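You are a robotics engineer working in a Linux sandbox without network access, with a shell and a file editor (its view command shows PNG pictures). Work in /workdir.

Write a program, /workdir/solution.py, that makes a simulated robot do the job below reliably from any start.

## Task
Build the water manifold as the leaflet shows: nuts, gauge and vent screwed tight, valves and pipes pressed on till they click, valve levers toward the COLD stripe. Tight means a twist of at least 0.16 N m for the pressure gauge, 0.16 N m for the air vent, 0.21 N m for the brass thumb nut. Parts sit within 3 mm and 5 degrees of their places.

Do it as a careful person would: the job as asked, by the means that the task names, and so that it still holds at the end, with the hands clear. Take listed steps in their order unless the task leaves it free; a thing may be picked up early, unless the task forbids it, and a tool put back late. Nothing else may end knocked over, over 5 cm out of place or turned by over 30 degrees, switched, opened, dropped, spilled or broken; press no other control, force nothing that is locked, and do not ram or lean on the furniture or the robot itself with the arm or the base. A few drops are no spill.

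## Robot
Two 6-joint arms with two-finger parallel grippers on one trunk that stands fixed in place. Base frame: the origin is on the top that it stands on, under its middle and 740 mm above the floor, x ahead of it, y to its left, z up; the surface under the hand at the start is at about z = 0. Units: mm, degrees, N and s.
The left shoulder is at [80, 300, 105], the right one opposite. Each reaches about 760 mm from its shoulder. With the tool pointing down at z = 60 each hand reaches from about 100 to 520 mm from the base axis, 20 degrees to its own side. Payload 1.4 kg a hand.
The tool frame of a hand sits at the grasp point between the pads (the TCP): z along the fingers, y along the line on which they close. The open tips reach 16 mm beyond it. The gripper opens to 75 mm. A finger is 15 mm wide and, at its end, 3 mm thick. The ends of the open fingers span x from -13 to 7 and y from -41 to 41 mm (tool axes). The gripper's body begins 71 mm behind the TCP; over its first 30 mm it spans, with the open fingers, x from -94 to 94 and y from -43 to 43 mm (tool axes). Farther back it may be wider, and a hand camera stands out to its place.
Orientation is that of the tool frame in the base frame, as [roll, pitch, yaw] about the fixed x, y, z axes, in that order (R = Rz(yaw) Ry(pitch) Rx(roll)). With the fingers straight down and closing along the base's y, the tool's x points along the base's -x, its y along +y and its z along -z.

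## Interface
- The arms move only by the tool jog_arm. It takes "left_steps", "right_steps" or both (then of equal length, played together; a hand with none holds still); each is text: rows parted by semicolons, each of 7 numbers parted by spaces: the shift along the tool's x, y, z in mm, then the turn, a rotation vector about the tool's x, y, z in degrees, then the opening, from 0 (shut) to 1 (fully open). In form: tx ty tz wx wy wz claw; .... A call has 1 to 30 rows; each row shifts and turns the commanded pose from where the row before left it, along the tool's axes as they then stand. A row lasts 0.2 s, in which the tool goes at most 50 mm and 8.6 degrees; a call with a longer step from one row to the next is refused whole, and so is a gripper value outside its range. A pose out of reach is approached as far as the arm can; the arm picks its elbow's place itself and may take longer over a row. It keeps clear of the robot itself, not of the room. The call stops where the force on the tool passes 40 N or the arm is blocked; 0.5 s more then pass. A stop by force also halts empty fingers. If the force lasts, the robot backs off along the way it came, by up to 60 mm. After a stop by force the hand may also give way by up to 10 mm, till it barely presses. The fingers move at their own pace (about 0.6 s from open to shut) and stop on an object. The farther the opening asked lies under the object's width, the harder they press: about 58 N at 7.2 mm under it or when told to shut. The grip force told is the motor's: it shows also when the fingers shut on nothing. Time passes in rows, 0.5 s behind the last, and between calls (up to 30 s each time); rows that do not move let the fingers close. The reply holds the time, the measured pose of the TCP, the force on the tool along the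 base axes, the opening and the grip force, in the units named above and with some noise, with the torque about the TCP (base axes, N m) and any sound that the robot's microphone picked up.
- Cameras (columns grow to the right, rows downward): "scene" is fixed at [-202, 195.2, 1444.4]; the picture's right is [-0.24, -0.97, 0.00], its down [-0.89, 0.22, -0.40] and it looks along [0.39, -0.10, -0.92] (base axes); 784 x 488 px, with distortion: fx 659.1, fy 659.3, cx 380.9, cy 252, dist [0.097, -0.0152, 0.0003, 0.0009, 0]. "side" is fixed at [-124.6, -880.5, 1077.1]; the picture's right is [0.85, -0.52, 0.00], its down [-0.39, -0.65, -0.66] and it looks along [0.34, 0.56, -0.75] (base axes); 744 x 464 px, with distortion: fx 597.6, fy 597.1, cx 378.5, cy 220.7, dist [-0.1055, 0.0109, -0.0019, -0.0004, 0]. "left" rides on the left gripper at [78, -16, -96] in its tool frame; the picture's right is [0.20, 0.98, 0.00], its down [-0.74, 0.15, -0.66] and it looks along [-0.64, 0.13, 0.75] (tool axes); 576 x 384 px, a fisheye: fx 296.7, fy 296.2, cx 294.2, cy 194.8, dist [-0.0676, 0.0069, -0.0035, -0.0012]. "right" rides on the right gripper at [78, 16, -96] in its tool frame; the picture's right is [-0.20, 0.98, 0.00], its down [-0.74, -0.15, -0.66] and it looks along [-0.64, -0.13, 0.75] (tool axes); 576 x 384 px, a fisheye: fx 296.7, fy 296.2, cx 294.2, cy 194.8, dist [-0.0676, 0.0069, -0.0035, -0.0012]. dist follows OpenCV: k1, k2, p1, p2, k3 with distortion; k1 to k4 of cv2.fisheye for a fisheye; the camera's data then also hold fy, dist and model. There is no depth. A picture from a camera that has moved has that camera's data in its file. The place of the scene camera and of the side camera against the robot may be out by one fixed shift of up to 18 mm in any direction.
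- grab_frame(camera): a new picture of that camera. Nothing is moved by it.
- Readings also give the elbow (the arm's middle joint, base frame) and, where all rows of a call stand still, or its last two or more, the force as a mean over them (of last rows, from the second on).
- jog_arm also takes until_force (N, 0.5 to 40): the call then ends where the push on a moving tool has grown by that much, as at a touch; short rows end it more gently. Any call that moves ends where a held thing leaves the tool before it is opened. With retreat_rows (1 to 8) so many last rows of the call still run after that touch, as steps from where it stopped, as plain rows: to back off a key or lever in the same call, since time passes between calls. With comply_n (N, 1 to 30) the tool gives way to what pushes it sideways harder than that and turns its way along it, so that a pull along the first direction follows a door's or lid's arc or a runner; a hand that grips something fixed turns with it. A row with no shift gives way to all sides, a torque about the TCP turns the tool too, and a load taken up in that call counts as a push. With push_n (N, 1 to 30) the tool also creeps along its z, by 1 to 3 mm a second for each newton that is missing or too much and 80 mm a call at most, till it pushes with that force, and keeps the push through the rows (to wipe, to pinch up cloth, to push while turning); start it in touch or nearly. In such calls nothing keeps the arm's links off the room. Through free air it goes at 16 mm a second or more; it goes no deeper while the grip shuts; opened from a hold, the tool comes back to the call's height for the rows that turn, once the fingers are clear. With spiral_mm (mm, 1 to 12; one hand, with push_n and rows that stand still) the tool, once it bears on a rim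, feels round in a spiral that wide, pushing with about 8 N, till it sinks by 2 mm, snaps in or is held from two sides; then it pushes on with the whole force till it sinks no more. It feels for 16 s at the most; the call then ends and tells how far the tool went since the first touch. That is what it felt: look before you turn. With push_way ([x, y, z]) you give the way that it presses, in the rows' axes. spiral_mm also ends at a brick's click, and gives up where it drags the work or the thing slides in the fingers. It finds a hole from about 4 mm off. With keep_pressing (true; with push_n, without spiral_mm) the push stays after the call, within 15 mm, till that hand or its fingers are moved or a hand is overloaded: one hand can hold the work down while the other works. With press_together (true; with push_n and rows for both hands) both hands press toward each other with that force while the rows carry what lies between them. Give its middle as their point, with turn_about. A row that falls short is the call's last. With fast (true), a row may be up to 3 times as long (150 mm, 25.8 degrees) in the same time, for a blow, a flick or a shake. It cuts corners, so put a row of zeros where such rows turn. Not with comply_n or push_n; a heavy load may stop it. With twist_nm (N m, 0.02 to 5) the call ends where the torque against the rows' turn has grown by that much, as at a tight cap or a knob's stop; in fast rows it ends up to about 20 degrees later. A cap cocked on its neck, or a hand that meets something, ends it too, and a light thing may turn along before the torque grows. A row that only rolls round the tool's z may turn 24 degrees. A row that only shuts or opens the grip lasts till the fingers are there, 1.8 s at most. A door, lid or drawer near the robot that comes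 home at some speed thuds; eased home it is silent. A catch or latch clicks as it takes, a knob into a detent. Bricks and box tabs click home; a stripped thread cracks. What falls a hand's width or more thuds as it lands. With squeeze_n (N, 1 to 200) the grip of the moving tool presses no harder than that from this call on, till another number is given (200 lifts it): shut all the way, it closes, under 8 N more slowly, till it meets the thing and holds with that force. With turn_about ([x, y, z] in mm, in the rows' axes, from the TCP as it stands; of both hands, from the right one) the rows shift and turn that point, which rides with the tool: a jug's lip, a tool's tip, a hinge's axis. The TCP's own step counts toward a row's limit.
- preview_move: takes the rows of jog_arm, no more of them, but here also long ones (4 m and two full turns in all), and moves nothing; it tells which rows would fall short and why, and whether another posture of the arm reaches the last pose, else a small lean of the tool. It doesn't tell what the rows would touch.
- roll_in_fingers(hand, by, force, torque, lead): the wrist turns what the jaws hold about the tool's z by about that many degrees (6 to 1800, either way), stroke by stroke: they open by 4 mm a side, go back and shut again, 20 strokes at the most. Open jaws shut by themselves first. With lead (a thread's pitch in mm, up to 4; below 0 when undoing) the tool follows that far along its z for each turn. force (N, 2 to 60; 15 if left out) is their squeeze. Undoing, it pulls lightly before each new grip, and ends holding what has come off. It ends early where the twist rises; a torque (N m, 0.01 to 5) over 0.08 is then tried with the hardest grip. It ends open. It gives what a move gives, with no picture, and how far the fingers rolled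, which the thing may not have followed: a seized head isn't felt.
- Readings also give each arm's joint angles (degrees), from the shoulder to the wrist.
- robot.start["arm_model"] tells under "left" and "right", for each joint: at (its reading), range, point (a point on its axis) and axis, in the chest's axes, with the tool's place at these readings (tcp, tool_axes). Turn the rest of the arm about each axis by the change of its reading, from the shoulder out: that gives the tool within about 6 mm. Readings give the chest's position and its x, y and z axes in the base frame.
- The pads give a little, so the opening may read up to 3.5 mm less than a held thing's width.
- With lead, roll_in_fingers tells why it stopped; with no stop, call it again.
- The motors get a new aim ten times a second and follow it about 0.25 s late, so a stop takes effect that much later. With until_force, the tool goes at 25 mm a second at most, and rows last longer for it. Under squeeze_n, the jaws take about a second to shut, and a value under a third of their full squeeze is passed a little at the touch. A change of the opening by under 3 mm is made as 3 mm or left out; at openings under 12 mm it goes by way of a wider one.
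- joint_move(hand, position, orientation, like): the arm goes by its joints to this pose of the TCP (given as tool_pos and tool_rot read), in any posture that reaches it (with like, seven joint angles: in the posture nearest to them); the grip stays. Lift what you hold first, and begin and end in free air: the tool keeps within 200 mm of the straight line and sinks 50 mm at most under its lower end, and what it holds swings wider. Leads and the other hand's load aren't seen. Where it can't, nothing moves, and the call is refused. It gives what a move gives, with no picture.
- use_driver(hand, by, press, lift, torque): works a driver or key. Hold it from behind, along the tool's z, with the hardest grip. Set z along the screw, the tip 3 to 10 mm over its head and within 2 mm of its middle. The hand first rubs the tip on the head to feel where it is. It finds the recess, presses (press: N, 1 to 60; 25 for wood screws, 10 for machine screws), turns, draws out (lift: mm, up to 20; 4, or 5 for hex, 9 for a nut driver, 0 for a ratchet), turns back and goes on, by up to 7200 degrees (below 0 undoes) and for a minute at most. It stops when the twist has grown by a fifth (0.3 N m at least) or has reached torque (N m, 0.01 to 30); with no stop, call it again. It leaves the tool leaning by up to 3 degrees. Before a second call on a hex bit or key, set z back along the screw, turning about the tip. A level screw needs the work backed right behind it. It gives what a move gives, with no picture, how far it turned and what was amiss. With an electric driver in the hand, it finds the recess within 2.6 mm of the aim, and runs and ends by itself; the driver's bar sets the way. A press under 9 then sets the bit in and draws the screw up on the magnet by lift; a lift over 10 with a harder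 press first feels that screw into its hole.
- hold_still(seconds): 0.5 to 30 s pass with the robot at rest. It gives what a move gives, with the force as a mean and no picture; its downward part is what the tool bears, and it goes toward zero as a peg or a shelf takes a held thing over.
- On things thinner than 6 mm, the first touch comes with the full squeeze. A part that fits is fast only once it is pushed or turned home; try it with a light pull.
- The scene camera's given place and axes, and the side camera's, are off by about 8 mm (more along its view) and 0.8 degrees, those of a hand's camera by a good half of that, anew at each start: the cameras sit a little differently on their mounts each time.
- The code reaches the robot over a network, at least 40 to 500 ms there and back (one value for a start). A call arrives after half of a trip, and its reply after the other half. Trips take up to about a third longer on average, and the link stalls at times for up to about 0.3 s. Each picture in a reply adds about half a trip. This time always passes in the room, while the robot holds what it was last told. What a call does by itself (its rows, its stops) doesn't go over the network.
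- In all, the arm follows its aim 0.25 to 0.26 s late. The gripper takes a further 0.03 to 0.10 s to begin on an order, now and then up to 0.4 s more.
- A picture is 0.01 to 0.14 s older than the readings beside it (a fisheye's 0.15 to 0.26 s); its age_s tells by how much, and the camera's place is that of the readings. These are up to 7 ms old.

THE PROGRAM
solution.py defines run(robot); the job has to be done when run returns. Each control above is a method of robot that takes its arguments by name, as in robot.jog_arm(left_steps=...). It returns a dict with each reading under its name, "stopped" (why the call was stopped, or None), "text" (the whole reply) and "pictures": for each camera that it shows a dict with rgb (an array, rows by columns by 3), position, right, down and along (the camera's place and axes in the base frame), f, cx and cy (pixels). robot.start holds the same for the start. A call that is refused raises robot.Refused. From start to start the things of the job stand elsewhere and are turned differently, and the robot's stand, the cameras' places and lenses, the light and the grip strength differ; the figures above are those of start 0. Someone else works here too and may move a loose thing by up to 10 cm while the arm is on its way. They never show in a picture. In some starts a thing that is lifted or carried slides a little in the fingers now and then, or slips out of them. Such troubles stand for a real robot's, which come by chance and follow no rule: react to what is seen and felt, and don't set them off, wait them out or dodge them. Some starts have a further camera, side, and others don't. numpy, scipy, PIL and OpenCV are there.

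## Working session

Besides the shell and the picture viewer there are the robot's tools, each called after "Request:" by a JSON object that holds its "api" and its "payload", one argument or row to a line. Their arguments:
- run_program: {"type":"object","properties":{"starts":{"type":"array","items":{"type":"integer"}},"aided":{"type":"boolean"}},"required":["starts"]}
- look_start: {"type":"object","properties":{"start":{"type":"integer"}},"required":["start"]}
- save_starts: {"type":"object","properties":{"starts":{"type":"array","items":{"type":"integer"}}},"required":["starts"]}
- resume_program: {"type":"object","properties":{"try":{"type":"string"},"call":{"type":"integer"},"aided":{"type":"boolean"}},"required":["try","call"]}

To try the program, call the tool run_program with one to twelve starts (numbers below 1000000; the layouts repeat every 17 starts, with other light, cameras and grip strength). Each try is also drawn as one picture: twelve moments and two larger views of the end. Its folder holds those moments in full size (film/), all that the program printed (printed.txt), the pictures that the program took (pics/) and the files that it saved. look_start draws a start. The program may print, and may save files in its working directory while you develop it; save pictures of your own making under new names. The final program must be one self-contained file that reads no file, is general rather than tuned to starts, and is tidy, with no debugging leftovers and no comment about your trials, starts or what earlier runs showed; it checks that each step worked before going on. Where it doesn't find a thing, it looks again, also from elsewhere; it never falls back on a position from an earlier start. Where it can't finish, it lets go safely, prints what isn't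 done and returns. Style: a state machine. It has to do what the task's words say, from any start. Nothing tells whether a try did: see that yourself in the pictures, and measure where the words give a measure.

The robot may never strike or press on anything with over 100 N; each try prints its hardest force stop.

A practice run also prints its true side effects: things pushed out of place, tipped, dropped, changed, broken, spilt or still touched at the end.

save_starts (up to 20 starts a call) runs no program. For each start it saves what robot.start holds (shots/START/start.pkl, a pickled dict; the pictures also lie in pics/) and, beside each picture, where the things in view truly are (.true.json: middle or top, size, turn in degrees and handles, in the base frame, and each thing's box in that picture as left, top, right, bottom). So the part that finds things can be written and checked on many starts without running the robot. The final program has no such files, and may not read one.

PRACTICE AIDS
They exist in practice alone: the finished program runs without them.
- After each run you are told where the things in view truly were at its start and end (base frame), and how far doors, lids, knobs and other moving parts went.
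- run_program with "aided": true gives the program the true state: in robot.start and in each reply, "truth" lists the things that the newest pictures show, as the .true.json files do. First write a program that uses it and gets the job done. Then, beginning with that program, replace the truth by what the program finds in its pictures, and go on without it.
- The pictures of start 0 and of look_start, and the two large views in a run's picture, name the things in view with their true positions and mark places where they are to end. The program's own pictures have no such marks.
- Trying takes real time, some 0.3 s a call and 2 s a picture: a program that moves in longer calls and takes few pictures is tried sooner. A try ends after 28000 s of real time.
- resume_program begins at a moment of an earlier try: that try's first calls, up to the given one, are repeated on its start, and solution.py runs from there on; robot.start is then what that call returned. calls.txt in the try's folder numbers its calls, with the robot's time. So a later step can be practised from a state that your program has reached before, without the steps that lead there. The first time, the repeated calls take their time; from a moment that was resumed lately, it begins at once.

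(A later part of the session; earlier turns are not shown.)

```bash
cd /workdir; cat src/11_joints.py
```

```text
# ------------------------------------------------------------------------- making the joints

OFFSETS = grid(*[np.arange(-6, 6.1, 0.5)] * 2)
PRESSES, THUMB_PRESSES = (22.0, 29.0, 36.0), (26.0, 34.0, 50.0)
LEVER_YAWS = np.arange(-70, 71, 10)
LONGEST_STROKE, TRIAL_STROKE, RUNNING_TWIST, ALIGN_LOSS = 205.0, 56.0, 0.3, 1.5


class Groping:
    """Where a hole may lie about the place at which it was seen, given where a part has not gone in."""

    def __init__(self, play, sight):
        along = OFFSETS @ unit(sight[:2])
        spread = (along / 1.5) ** 2 + (norm(OFFSETS) ** 2 - along ** 2) / 1.1 ** 2
        self.play, self.chances = play, (1 + spread / 4) ** -3.0

    def best(self):
        return OFFSETS[(sigmoid((self.play - norm(OFFSETS[:, None] - OFFSETS)) / 0.45) @ self.chances).argmax()]

    def missed(self, offset):
        self.chances *= 1 - 0.85 * sigmoid((self.play - norm(OFFSETS - offset)) / 0.35)


class Fitter(Crew):
    """A crew that can bring parts onto their seats and make them fast."""

    def sight_seat(self, view, step):
        """A step's seat as a close view has it, which is what counts for the hand that took the view."""
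        bench = self.bench
        found = fit(view, bench.assembly([step]), bench.plate, belief(bench.plate, (3, 3, 1.5), (0.3, 0.3, 0.8)),
                    [part.body for part in bench.loose], (12, 7, 4, 2, 2))
        if found.score < 0.36:
            if not self.plate_confirmed:
                raise Astray("the plate is not where it was")
            return bench.plate @ step.seat
        bench.plate = levelled(bench.plate @ twist(0.4 * untwist(inv(bench.plate) @ found.pose)))
        if step.carrier is None:
            return found.pose @ step.seat
        kind, carrier = step.carrier.kind, found.pose @ step.carrier.seat
        prior = belief(carrier, (0.5, 0.5, 0.15), (0.1, 0.1, 2.0 if kind.radius < 50 else 0.15))
        rest = [(bench.assembly([step, step.carrier]), found.pose)]
        refined = fit(view, kind.solids, carrier, prior, rest, (5, 3, 2))
        return (refined.pose if refined.score > 0.4 else carrier) @ inv(step.carrier.seat) @ step.seat

    def see_placed(self, step):
        """What the busy hand's camera makes of a placed part, and how far off it is. A valve may be turned."""
        view = self.look(self.busy)
        pose, evidence = self.sight_seat(view, step) @ shift(z=step.rise), Evidence(view)
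        fits = [fit(view, step.kind.solids, T, belief(T, (1.5, 1.5, 3.0), (1.0, 1.0, 4.0)), self.bench.bodies([step]),
                    (8, 5, 3, 2)) for T in pose @ turn("z", LEVER_YAWS if step.kind in VALVES.values() else [0])]
        sighting = max((Sighting(evidence, step.kind, found) for found in fits), key=lambda each: each.worth)
        return sighting, untwist(inv(pose) @ sighting.pose)

    def foot(self, seat):
        """Where the held part's foot is, from its seat along the world's axes."""
        return (self.hold.pose - seat)[:3, 3]

    def peck(self, joint, seat, groping):
        """Tries once to lower the held part onto its seat. Returns the seat as felt, or None."""
        hand, offset = self.hold.hand, groping.best()
        tool = shift(*offset) @ self.hold.tool_for(seat)
        hand.settle(shift(z=joint.entry + 3) @ tool, 1.2)
        hand.glide(shift(z=joint.probe) @ tool, 3.5)
        foot = self.foot(seat)
        groping.missed(foot[:2])
        if foot[2] < joint.caught and norm(foot[:2] - offset) < joint.play + 4:
            return shift(*foot[:2]) @ seat
        self.back_off(joint, tool)
        return None

    def back_off(self, joint, tool):
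        self.hold.hand.glide(leaned(self.hold.hand.arm, shift(z=joint.entry + 8) @ tool), 6)

    def lay(self, step, seat):
        """Lowers a part that is in its guides all the way. Tells whether it stays on its seat."""
        self.hold.hand.glide(shift(z=-2) @ self.hold.tool_for(seat @ shift(step.joint.bias)), 5)
        step.fast = self.foot(seat)[2] < 8
        return step.fast

    def bear_down(self, hand, point, forces, slipped):
        """Presses harder and harder at a point of the tool until something clicks, and tells whether it did."""
        clicks, last = hand.clicks, 4.0
        for force in forces:
            stopped = hand.exert(-UP * np.linspace(last, force, 5)[1:, None], point)
            last = force
            if stopped or hand.clicks > clicks or slipped():
                break
        if not stopped:
            hand.exert(-UP * np.linspace(last, 0, 3)[1:, None], point)
        return hand.clicks > clicks

    def press(self, step, seat):
        """Presses the held part home, or leaves that to the fingertips if the hand leans too much for it.

        A valve that slides all the way and does not click is upside down.
        """
        hold, hand, clicks = self.hold, self.hold.hand, self.hold.hand.clicks
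        hand.glide(shift(z=1) @ hold.tool_for(seat), 4)
        step.fast, slack = hand.clicks > clicks, self.foot(seat)[2] < 3.5 and not step.kind.round
        if step.fast or tilt_of(hand.tool) > 26:
            return True
        point = apply(hold.grasp, step.kind.middle * UP)
        step.fast = self.bear_down(hand, point, PRESSES, lambda: self.foot(seat)[2] < -11)
        if slack and not step.fast:
            self.back_off(step.joint, hold.tool_for(seat))
            hold.grasp = hold.grasp @ step.kind.over
            hold.part.turn_by(step.kind.over)
            raise Setback(f"the {step.kind.name} is upside down")
        step.snug = not step.fast and not step.kind.round and self.withstands_pull()
        return True

    def withstands_pull(self):
        """Whether the held part stays down under a light pull."""
        hand = self.hold.hand
        before = hand.tool
        hand.glide(leaned(hand.arm, shift(z=6.5) @ before), 3)
        return hand.tool[2, 3] - before[2, 3] <= 3.8

    def face_thread(self, step):
        """Turns the held part's frame to where the longest first stroke begins."""
        hold, seat = self.hold, self.bench.plate @ step.seat @ shift(z=step.rise)
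        start, span = longest_arc(self.terrain(hold.hand), seat, inv(hold.grasp), hold.width,
                                  top_of(step.kind, seat), step.joint.entry + 6 - step.rise)
        hold.grasp, hold.span = hold.grasp @ turn("z", -start), np.clip(span, 10, LONGEST_STROKE)

    def screw_on(self, step, seat):
        """Gives the held part its first turn, and tells by a light pull whether the thread has taken it."""
        hold, hand = self.hold, self.hold.hand
        turns = np.linspace(0, hold.span, int(hold.span / 8) + 2)
        hand.sweep(hold.tool_for(shift(z=step.rise) @ seat @ turn("z", -turns)), 3.0)
        before = hand.tool
        if hold.span > 140 and not self.withstands_pull():
            hand.glide(leaned(hand.arm, shift(z=step.joint.entry + 8 - step.rise) @ before), 6)
            raise Setback(f"the thread has not taken the {step.kind.name}")
        step.turned = hold.span
        return True

    def face_step(self, hand, step, above, opening):
        """Goes above a placed part with empty fingers, and returns its seat as seen from there."""
        self.go_above(hand, above, opening)
        seat = self.sight_seat(self.look(hand), step)
        hand.opening = opening
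        return seat

    def come_over(self, step, holds, widths, height, extra_costs, opening=None, yaws=(0,)):
        """Brings empty fingers to a height over the hold that suits a placed part best at all these yaws.

        Returns the hand, its pose for that hold at the first yaw, and the hold.
        """
        tools = self.bench.plate @ step.seat @ turn("z", yaws)[:, None] @ holds
        terrains = [self.terrain(hand, [step]) for hand in self.hands]
        costs = np.array([pose_costs(terrain, lifted(tools, GRIP_SLACK), widths, 0.0, height).max(0) + extra_costs
                          + 3 * (hand is not self.busy) for hand, terrain in zip(self.hands, terrains)])
        if costs.min() >= NEVER:
            raise Setback(f"no finger gets to the {step.kind.name}")
        k, best = np.unravel_index(costs.argmin(), costs.shape)
        if opening is None:
            opening = min(widest_opening(terrains[k], tool, widths[best]) for tool in tools[:, best])
        seat = self.face_step(self.hands[k], step, shift(z=height) @ tools[0, best], opening)
        tool = seat @ turn("z", yaws[0]) @ holds[best]
        self.hands[k].settle(shift(z=height) @ tool, 1.5)
        return self.hands[k], tool, holds[best]

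    def thumb(self, step):
        """Presses a placed part home from above with the fingertips, which stay apart over a valve's bore.

        A part that has withstood a pull and does not click now either has clicked home unheard.
        """
        yaw, tilt = grid(range(0, 360, 15), (0, 8, 16, 24, 32)).T
        holds = shift(z=step.kind.top) @ turn("z", yaw) @ turn("y", 180 - tilt) @ shift(*-FINGERTIP)
        height, opening = step.joint.entry + 4, 0 if step.kind.round else 14
        hand, tool, _ = self.come_over(step, holds, opening, height, tilt / 6, opening)
        clicks = hand.clicks
        hand.glide(tool, 4)
        step.fast = hand.clicks > clicks or self.bear_down(hand, FINGERTIP, THUMB_PRESSES, lambda: False)
        step.fast |= step.snug and step.fastenings > 1
        hand.set_opening(0)
        hand.glide(shift(z=height) @ tool, 8, rest=True)
        hand.set_opening(opening_for(30, WIDE_GAP))

    def align(self, step):
        """Turns a valve on its stub until its lever points straight at the cold stripe."""
        kind = step.kind
        yaws = np.linspace(step.skew, -np.sign(step.skew) * ALIGN_LOSS, 6 + int(abs(step.skew) / 8))
        costs = np.where(tilt_of(kind.grips) < 21, 2 * (kind.widths - kind.widths[0]), NEVER)
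        hand, tool, hold = self.come_over(step, kind.grips, kind.widths, 34.0, costs, yaws=yaws)
        opening = hand.opening
        try:
            if not hand.glide(tool):
                hand.set_opening(0)
                start, centre = hand.tool, apply(hand.tool @ inv(hold), 44 * UP)
                hand.sweep(np.array([turned_about(centre, (yaw - step.skew) * UP) @ start for yaw in yaws]))
        finally:
            self.withdraw(hand, opening, hovering(hand.arm, hand.tool, top_of(kind, self.bench.plate @ step.seat)))

    def best_strokes(self, step):
        """The hand and the hold that turn a placed part the farthest at a stroke, and that arc.

        It counts for much that the joints keep well off their limits. After two attempts the other hand is favoured.
        """
        kind, seat, options = step.kind, self.bench.plate @ step.seat @ shift(z=GRIP_SLACK), []
        top, favour = top_of(kind, seat) + step.rise, 10 if step.fastenings < 3 else -30
        for hand in self.hands:
            terrain = self.terrain(hand, [step])
            for (hold, width), room in itertools.product(zip(kind.grips, kind.widths), (0.0, 5.0)):
                if tilt_of(hold) < 21:
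                    start, span = longest_arc(terrain, seat, hold, width, top, step.rise, room)
                    span = min(span, LONGEST_STROKE)
                    merit = span + 9 * room - 4 * tilt_of(hold) + favour * (hand is self.busy)
                    options += [(merit, hand, turn("z", start) @ hold, width, span)] * bool(span >= 30)
        if not options:
            raise Setback(f"no hand can turn the {kind.name}")
        return max(options, key=lambda option: option[0])[1:]

    def screw_down(self, step):
        """Runs a placed part down its thread, stroke by stroke, until it withstands the twist time and again.

        The reckoned torque is noisy, so a stall counts for less while the thread has not had its full turns.
        Fingers that go on for long after those are slipping on a tight part.
        """
        hand, hold, width, span = self.best_strokes(step)
        terrain, joint = self.terrain(hand, [step]), step.joint

        def tools(seat, turns):
            return shift(z=step.rise) @ seat @ turn("z", -turns) @ hold

        def above(tool):
            return hovering(hand.arm, tool, top_of(step.kind, seat) + step.rise)

        seat, stalls = self.bench.plate @ step.seat, 0
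        opening = min(widest_opening(terrain, lifted(tool, GRIP_SLACK), width)
                      for tool in tools(seat, np.linspace(0, span, 24)))
        seen = self.face_step(hand, step, above(tools(seat, 0.0)), opening)
        seat = shift(z=1) @ seen
        hand.settle(above(tools(seat, 0.0)), 1.8)
        try:
            hand.glide(tools(seat, 0.0))
            for _ in range(int(max(joint.degrees - step.turned, 0) / span) + 26):
                arc = min(span, joint.degrees - 25 - step.turned)
                trial = stalls > 0 or arc < 30
                angles = np.linspace(0, min(span, TRIAL_STROKE), 28) if trial else np.linspace(0, arc, int(arc / 8) + 2)
                twist_nm = joint.twist if trial else RUNNING_TWIST
                reached, stalled = self.stroke(hand, tools(seat, angles), twist_nm, trial)
                if abs(hand.width - width) > 5:
                    raise Setback(f"the {step.kind.name} is not between the fingers")
                step.turned, stalls = step.turned + reached, (stalls + 1) * stalled
                beyond, felt = step.turned - joint.degrees, hand.tool @ inv(hold)
                step.fast = beyond > 420 or beyond > -25 and stalls >= 4 or beyond > -400 and stalls >= 8
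                if step.fast:
                    break
                drift = np.r_[0.35 * (felt - seat)[:2, 3], 0.5 * (step.rise - (felt - seen)[2, 3])]
                if not stalled and norm(drift[:2]) < 1.4:
                    seat = shift(*np.clip((seat - seen)[:3, 3] + drift, (-4, -4, -2), 4)) @ seen
                hand.opening = opening
                hand.sweep(tools(seat, np.r_[np.linspace(max(reached, 8), 6, int(reached / 15) + 2), 2, 0]), fast=True)
                hand.catch_up(tools(seat, 0.0))
        finally:
            self.withdraw(hand, opening, above(hand.tool))

    @staticmethod
    def stroke(hand, tools, twist_nm, with_care):
        """Shuts the fingers and turns them through poses. Returns how far they got, and whether they stalled."""
        hand.opening = 0
        if with_care:
            hand.set_opening(0)
        stopped = hand.sweep(tools, 2.0, twist_nm=twist_nm) or ""
        first, middle, now = (heading(T[:3, 1]) for T in (tools[0], tools[len(tools) // 2], hand.tool))
        return max(wrap(first - middle) + wrap(middle - now), 0), "torque" in stopped or "twist" in stopped
```

```bash
cd /workdir; cat src/07_recognition.py
```

```text
# ------------------------------------------------------------------------------- recognition

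SPIRAL = np.arange(1500) + 0.5
TUMBLES = turn("z", 222.49 * SPIRAL) @ turn("y", np.degrees(np.arccos(1 - SPIRAL / 750))) @ turn("z", 149.12 * SPIRAL)
NUDGES = np.array([twist([0, 0, 0, *nudge]) for nudge in grid(*[(-7, 0, 7)] * 3)])


def square(size):
    return np.ones((size, size), np.uint8)


def shoulder_range(places):
    return np.minimum(*(norm(places[..., :2] - shoulder(side)[:2]) for side in SIDE.values()))


def in_workspace(places):
    return (places[..., 0] > 20) & (shoulder_range(places) < 740) & (shoulder_range(places) > 80)


class Evidence:
    """For each colour, how much each pixel of a view speaks for or against a part being there."""

    def __init__(self, view):
        chances = view.chances.copy()
        brass = cv2.add(view.chances[..., BRASS], view.chances[..., COPPER] // 2)
        chances[..., BRASS] = cv2.morphologyEx(brass, cv2.MORPH_CLOSE, square(5))
        chances[..., RED:COPPER] = cv2.dilate(chances[..., RED:COPPER], square(3))
        chances = chances / np.float32(255)
        self.view, self.wood = view, chances[..., WOOD]
        self.votes = 1.4 * chances - 0.4 - 0.6 * self.wood[..., None] * (1 - chances)
        self.votes[..., GREY] += 0.5 * self.wood + 0.3 * chances[..., BLACK]
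        shade = sigmoid((view.tone[2] - 0.7 - np.log(view.rgb[..., 1] + np.float32(4))) / 0.1)
        self.votes[..., BLACK] = np.maximum(self.votes[..., BLACK], 1.2 * shade * self.wood - 1)
        self.open = view.inside(np.moveaxis(np.indices(self.wood.shape)[::-1], 0, -1), 1)
        self.hide(~self.open | view.mask(view.cover, 4))
        self.backed, self.depths = np.zeros_like(self.open), None

    def hide(self, mask):
        self.open &= ~mask
        self.votes[mask] = 0

    def explain(self, bodies):
        """Takes known bodies for a background, on and behind which parts may lie."""
        view, self.backed = self.view, self.view.mask(bodies, 2)
        metal = view.chances[..., GREY:RED] / np.float32(255) * (self.backed & self.open)[..., None]
        self.votes[..., RED:] -= 0.6 * metal.sum(-1, keepdims=True) * (self.votes[..., RED:] < 0)
        self.votes[..., BLACK] -= 0.6 * metal[..., 0]
        for colour in range(GREY, COPPER + 1):
            own = view.mask([([solid for solid in solids if solid.colour == colour], T) for solids, T in bodies], 3)
            self.votes[own, colour] = np.minimum(self.votes[own, colour], 0)
        depths, coarse = np.full(self.open[::3, ::3].shape, 1e9, np.float32), np.argwhere(self.backed[1::3, 1::3])
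        depths[tuple(coarse.T)] = cast(bodies, view.eye, view.rays(3 * coarse[:, ::-1] + 1))[0]
        self.depths = cv2.dilate(depths, square(3))

    def is_backed(self, uv):
        return self.view.inside(uv, 0) and self.backed[int(uv[1]), int(uv[0])]

    def seeds(self, colour, reach):
        """Pixel places spread over the patches of one colour that lie on the table within reach."""
        patch = (self.votes[..., colour] > 0.2).astype(np.uint8)
        if colour in (BLACK, GREY):
            patch = cv2.morphologyEx(cv2.morphologyEx(patch, cv2.MORPH_CLOSE, square(3)), cv2.MORPH_OPEN, square(3))
        _, labels, stats, centres = cv2.connectedComponentsWithStats(patch)
        sizes = norm(self.view.on_level(centres, 15.0) - self.view.eye) / self.view.focal[0]
        found = []
        for k in np.flatnonzero(stats[1:, 4] * sizes[1:] ** 2 > (80 if colour in NAMES else 150)) + 1:
            pixels = np.argwhere(labels == k)[:, ::-1].astype(np.float32)
            count = int(len(pixels) * sizes[k] ** 2 / 900)
            found.append(centres[k])
            if 1 < count < min(9, len(pixels)):
                cv2.setRNGSeed(0)
                found += list(cv2.kmeans(pixels, count, None, (3, 8, 1.0), 1, cv2.KMEANS_PP_CENTERS)[2])
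        found = np.array(found, float).reshape(-1, 2)
        places = self.view.on_level(found, 15.0)
        return found[(self.view.rays(found)[:, 2] < -0.3) & in_workspace(places)
                     & (norm(places - self.view.eye) < reach)]

    def weigh(self, kind, poses, offsets=np.zeros((1, 2)), most=220):
        """For each pose and each shift in the picture: the area that speaks for it, shows, and faces us."""
        step = slice(None, None, max(1, len(kind.skin.points) // most))
        skin, view = kind.skin, self.view
        points = apply(poses, skin.points[step])
        facing = (skin.normals[step] @ np.swapaxes(poses[:, :3, :3], 1, 2) * unit(view.eye - points)).sum(-1)
        weights = np.maximum(facing, 0) * skin.areas[step] * step.step
        if kind.radius < 50:
            ways = (apply(inv(poses), [view.eye])[:, 0] - kind.middle) @ Skin.WAYS.T
            weights *= np.array([skin.exposed(int(way))[step] for way in ways.argmax(1)])
        uv = (view.project(points)[:, None] + offsets[:, None] + 0.5).astype(np.int32)
        rows, columns = np.clip(uv[..., 1], 0, len(self.open) - 1), np.clip(uv[..., 0], 0, self.open.shape[1] - 1)
        counted = weights[:, None]
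        if self.depths is not None:
            counted = counted * (norm(points - view.eye)[:, None] < self.depths[rows // 3, columns // 3] + 8)
        votes = (self.votes[rows, columns, skin.colours[step]] * counted).sum(-1)
        return votes, (self.open[rows, columns] * counted).sum(-1), weights.sum(-1)

    def guess(self, kind, seed, mark, rest):
        """The best pose of one rest that puts a mark near a seed, its votes, and their share of its area."""
        upright = abs(rest[2, 2]) > 0.99
        yaws = np.arange(0, 1 if kind.round and upright else 180 if kind is CLAMP else 360, kind.yaw_step)
        poses = turn("z", yaws) @ rest
        marks = apply(poses, [mark])[:, 0]
        place = self.view.on_level(seed, marks[0, 2])
        poses[:, :3, 3] += place - marks
        stride = 5.0 * self.view.focal[0] / norm(place - self.view.eye)
        for steps in ((-1, 0, 1), (-1.8, -1.2, -0.6, 0, 0.6, 1.2, 1.8)):
            offsets = grid(steps, steps) * stride
            votes, shown, whole = self.weigh(kind, poses, offsets)
            poses, (i, j) = poses[np.argsort(-votes.max(1))[:3]], np.unravel_index(votes.argmax(), votes.shape)
        moved = self.view.on_level(seed + offsets[j], place[2]) - place
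        return shift(*moved) @ poses[0], votes[i, j], votes[i, j] / max(shown[i, j], 0.6 * whole[i])

    def tumbled(self, kind, seed, mark, heights):
        """The likeliest poses with a mark near a seed of a part that has fallen on or against other things."""
        places = self.view.on_level(seed, np.arange(5.0, 90, 6))
        stride = 5.0 * self.view.focal[0] / norm(places[3] - self.view.eye)
        turns, hull = TUMBLES, thinned(kind.hull, 13) - mark
        for steps in ((-1.2, 0, 1.2), (-1.8, -1.2, -0.6, 0, 0.6, 1.2, 1.8)):
            points, offsets = apply(turns, hull)[:, None] + places[:, None], grid(steps, steps) * stride
            lowest = places[((points[..., 2] - heights[cells(points[..., :2])]).min(-1) > -4).argmax(1)]
            poses = shift(*lowest.T) @ turns @ shift(*np.negative(mark))
            votes = self.weigh(kind, poses, offsets, 110)[0]
            order = np.argsort(-votes.max(1))
            turns = (NUDGES[:, None] @ turns[order[:12]]).reshape(-1, 4, 4)
        found = []
        for k in order[:80]:
            T = shift(*(self.view.on_level(seed + offsets[votes[k].argmax()], lowest[k, 2]) - lowest[k])) @ poses[k]
            if len(found) < 4 and all(norm((T - other @ kind.likenesses)[:, :3, :3]).max(1).min() > 0.3
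                                      for other in found):
                found.append(T)
        return found

    def on_wood(self, kind, T):
        """Whether a thing is ringed by the table, which the pictures on the leaflet are not."""
        around = self.view.project(ring(kind.radius + 12, 0, 36, apply(T, kind.middle)))
        known = self.view.inside(around) & (sample(np.uint8(self.open & ~self.backed), around[None])[0] > 0)
        return known.sum() < 10 or sample(self.wood, around[None])[0, known].mean() > 0.3


class Sighting:
    """A part's fitted pose in a view, and how well the colours there bear it out.

    On the bare metal of the plate a part is mirrored and shaded, so that less of its outline shows.
    """

    def __init__(self, evidence, kind, found):
        self.kind, self.fit, self.pose = kind, found, found.pose
        self.centre = apply(found.pose, kind.middle)
        self.support, shown, whole = (float(x.flat[0]) for x in evidence.weigh(kind, found.pose[None], most=600))
        self.visible, self.share = shown / whole, self.support / max(shown, 0.5 * whole)
        nearness = min(1.0, (240 / norm(self.centre - evidence.view.eye)) ** 0.7)
        self.refuted = self.visible > 0.6 and self.share < 0.15 - 1.2 * (1 - nearness)
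        self.quality = found.score * np.clip(self.share / 0.55, 0, 1) * min(1.0, 0.3 + self.visible) * nearness
        mirrored = kind is not CLAMP and self.share > 0.75 and evidence.is_backed(evidence.view.project(self.centre))
        self.clear = self.share > 0.38 and found.score > (0.28 if mirrored else 0.45)

    @property
    def worth(self):
        return self.support * self.fit.score ** 2

    def confirms(self, part):
        """Whether this is a known part for sure. One that has just been set down needs less to show for it."""
        distance = norm(self.centre - part.centre)
        if part.handled and distance < 7:
            return self.share > 0.38 and self.fit.score > 0.36
        return self.share > 0.42 and self.fit.score > 0.6 and (part.kind is not CLAMP or distance < 7)


def examine(evidence, kind, T, others=(), reaches=(10, 6, 3, 2)):
    """Fits a loose part's outline from a rough pose."""
    height, lean = (5.0, 8.0) if kind in (CLAMP, VENT, GAUGE) or not kind.resting(T)[1] else (2.5, 3.0)
    prior = belief(T, (25, 25, height), (lean, lean, 15))
    return Sighting(evidence, kind, fit(evidence.view, kind.solids, T, prior, others, reaches))


def fit_plate(view, solids, T):
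    """Fits the plate, with what is on it, from a pose that may be a few centimetres off."""
    poses, offsets = T @ turn("z", np.arange(-8, 9, 2.0)), grid(*[np.arange(-48, 49, 4.0)] * 2)
    votes = Evidence(view).weigh(PLATE, poses, offsets, 300)[0]
    i, j = np.unravel_index(votes.argmax(), votes.shape)
    T = shift(*(view.on_level(view.project(T[:3, 3]) + offsets[j], T[2, 3]) - T[:3, 3])) @ poses[i]
    return fit(view, solids, T, belief(T, 30, 6), reaches=(25, 14, 8, 5, 3, 2, 2))


def recognise(evidence, kinds, others=(), reach=2500.0, fallen=(), heights=None):
    """All parts of these kinds that a view shows, the clearest first. They are hidden in the evidence.

    Parts of the fallen kinds may lie anyhow on these heights, but are rather taken to lie as usual,
    on the table or on the plate.
    """
    tried, sightings, view = [], [], evidence.view
    for colour in sorted({colour for kind in kinds for colour, _ in kind.marks}):
        marks = [(kind, mark) for kind in kinds for c, mark in kind.marks if c == colour]
        for seed in evidence.seeds(colour, reach):
            place = view.on_level(seed, 15.0)
            levels = (PLATE_TOP, BAR_TOP) if evidence.is_backed(seed) else (0.0,)
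            guesses = [(kind, *evidence.guess(kind, seed, mark, shift(z=level) @ rest)) for kind, mark in marks
                       for rest in kind.rests for level in levels[:1 + (kind is CLAMP)]]
            guesses = sorted((g for g in guesses if g[3] > 0.25), key=lambda g: -g[2])
            starts = [(*g[:2], 1.0) for k, g in enumerate(guesses) if k < 3 or g[0] in fallen]
            if norm(place - view.eye) < 420:
                starts += [(kind, T, 0.85) for kind, mark in marks if kind in fallen
                           for T in evidence.tumbled(kind, seed, mark, heights)]
            for kind, T, credit in starts:
                if not any(kind is other and max(gap(T, pose)) < 6 for other, pose in tried):
                    tried.append((kind, T))
                    sightings.append((credit, examine(evidence, kind, T, others, (8, 5, 3, 2))))
    found = []
    for _, sighting in sorted(sightings, key=lambda each: -each[0] * each[1].worth):
        sighting = Sighting(evidence, sighting.kind, sighting.fit)
        if sighting.clear and evidence.on_wood(sighting.kind, sighting.pose):
            found.append(sighting)
            evidence.hide(view.mask([(sighting.kind.solids, sighting.pose)], 2))
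    return found


def spot_plate(views):
    """The plate's rough pose from the view that shows it best, or None."""
    found = [sighting for view in views for sighting in recognise(Evidence(view), [PLATE])]
    return levelled(max(found, key=lambda sighting: sighting.worth).pose) if found else None
```

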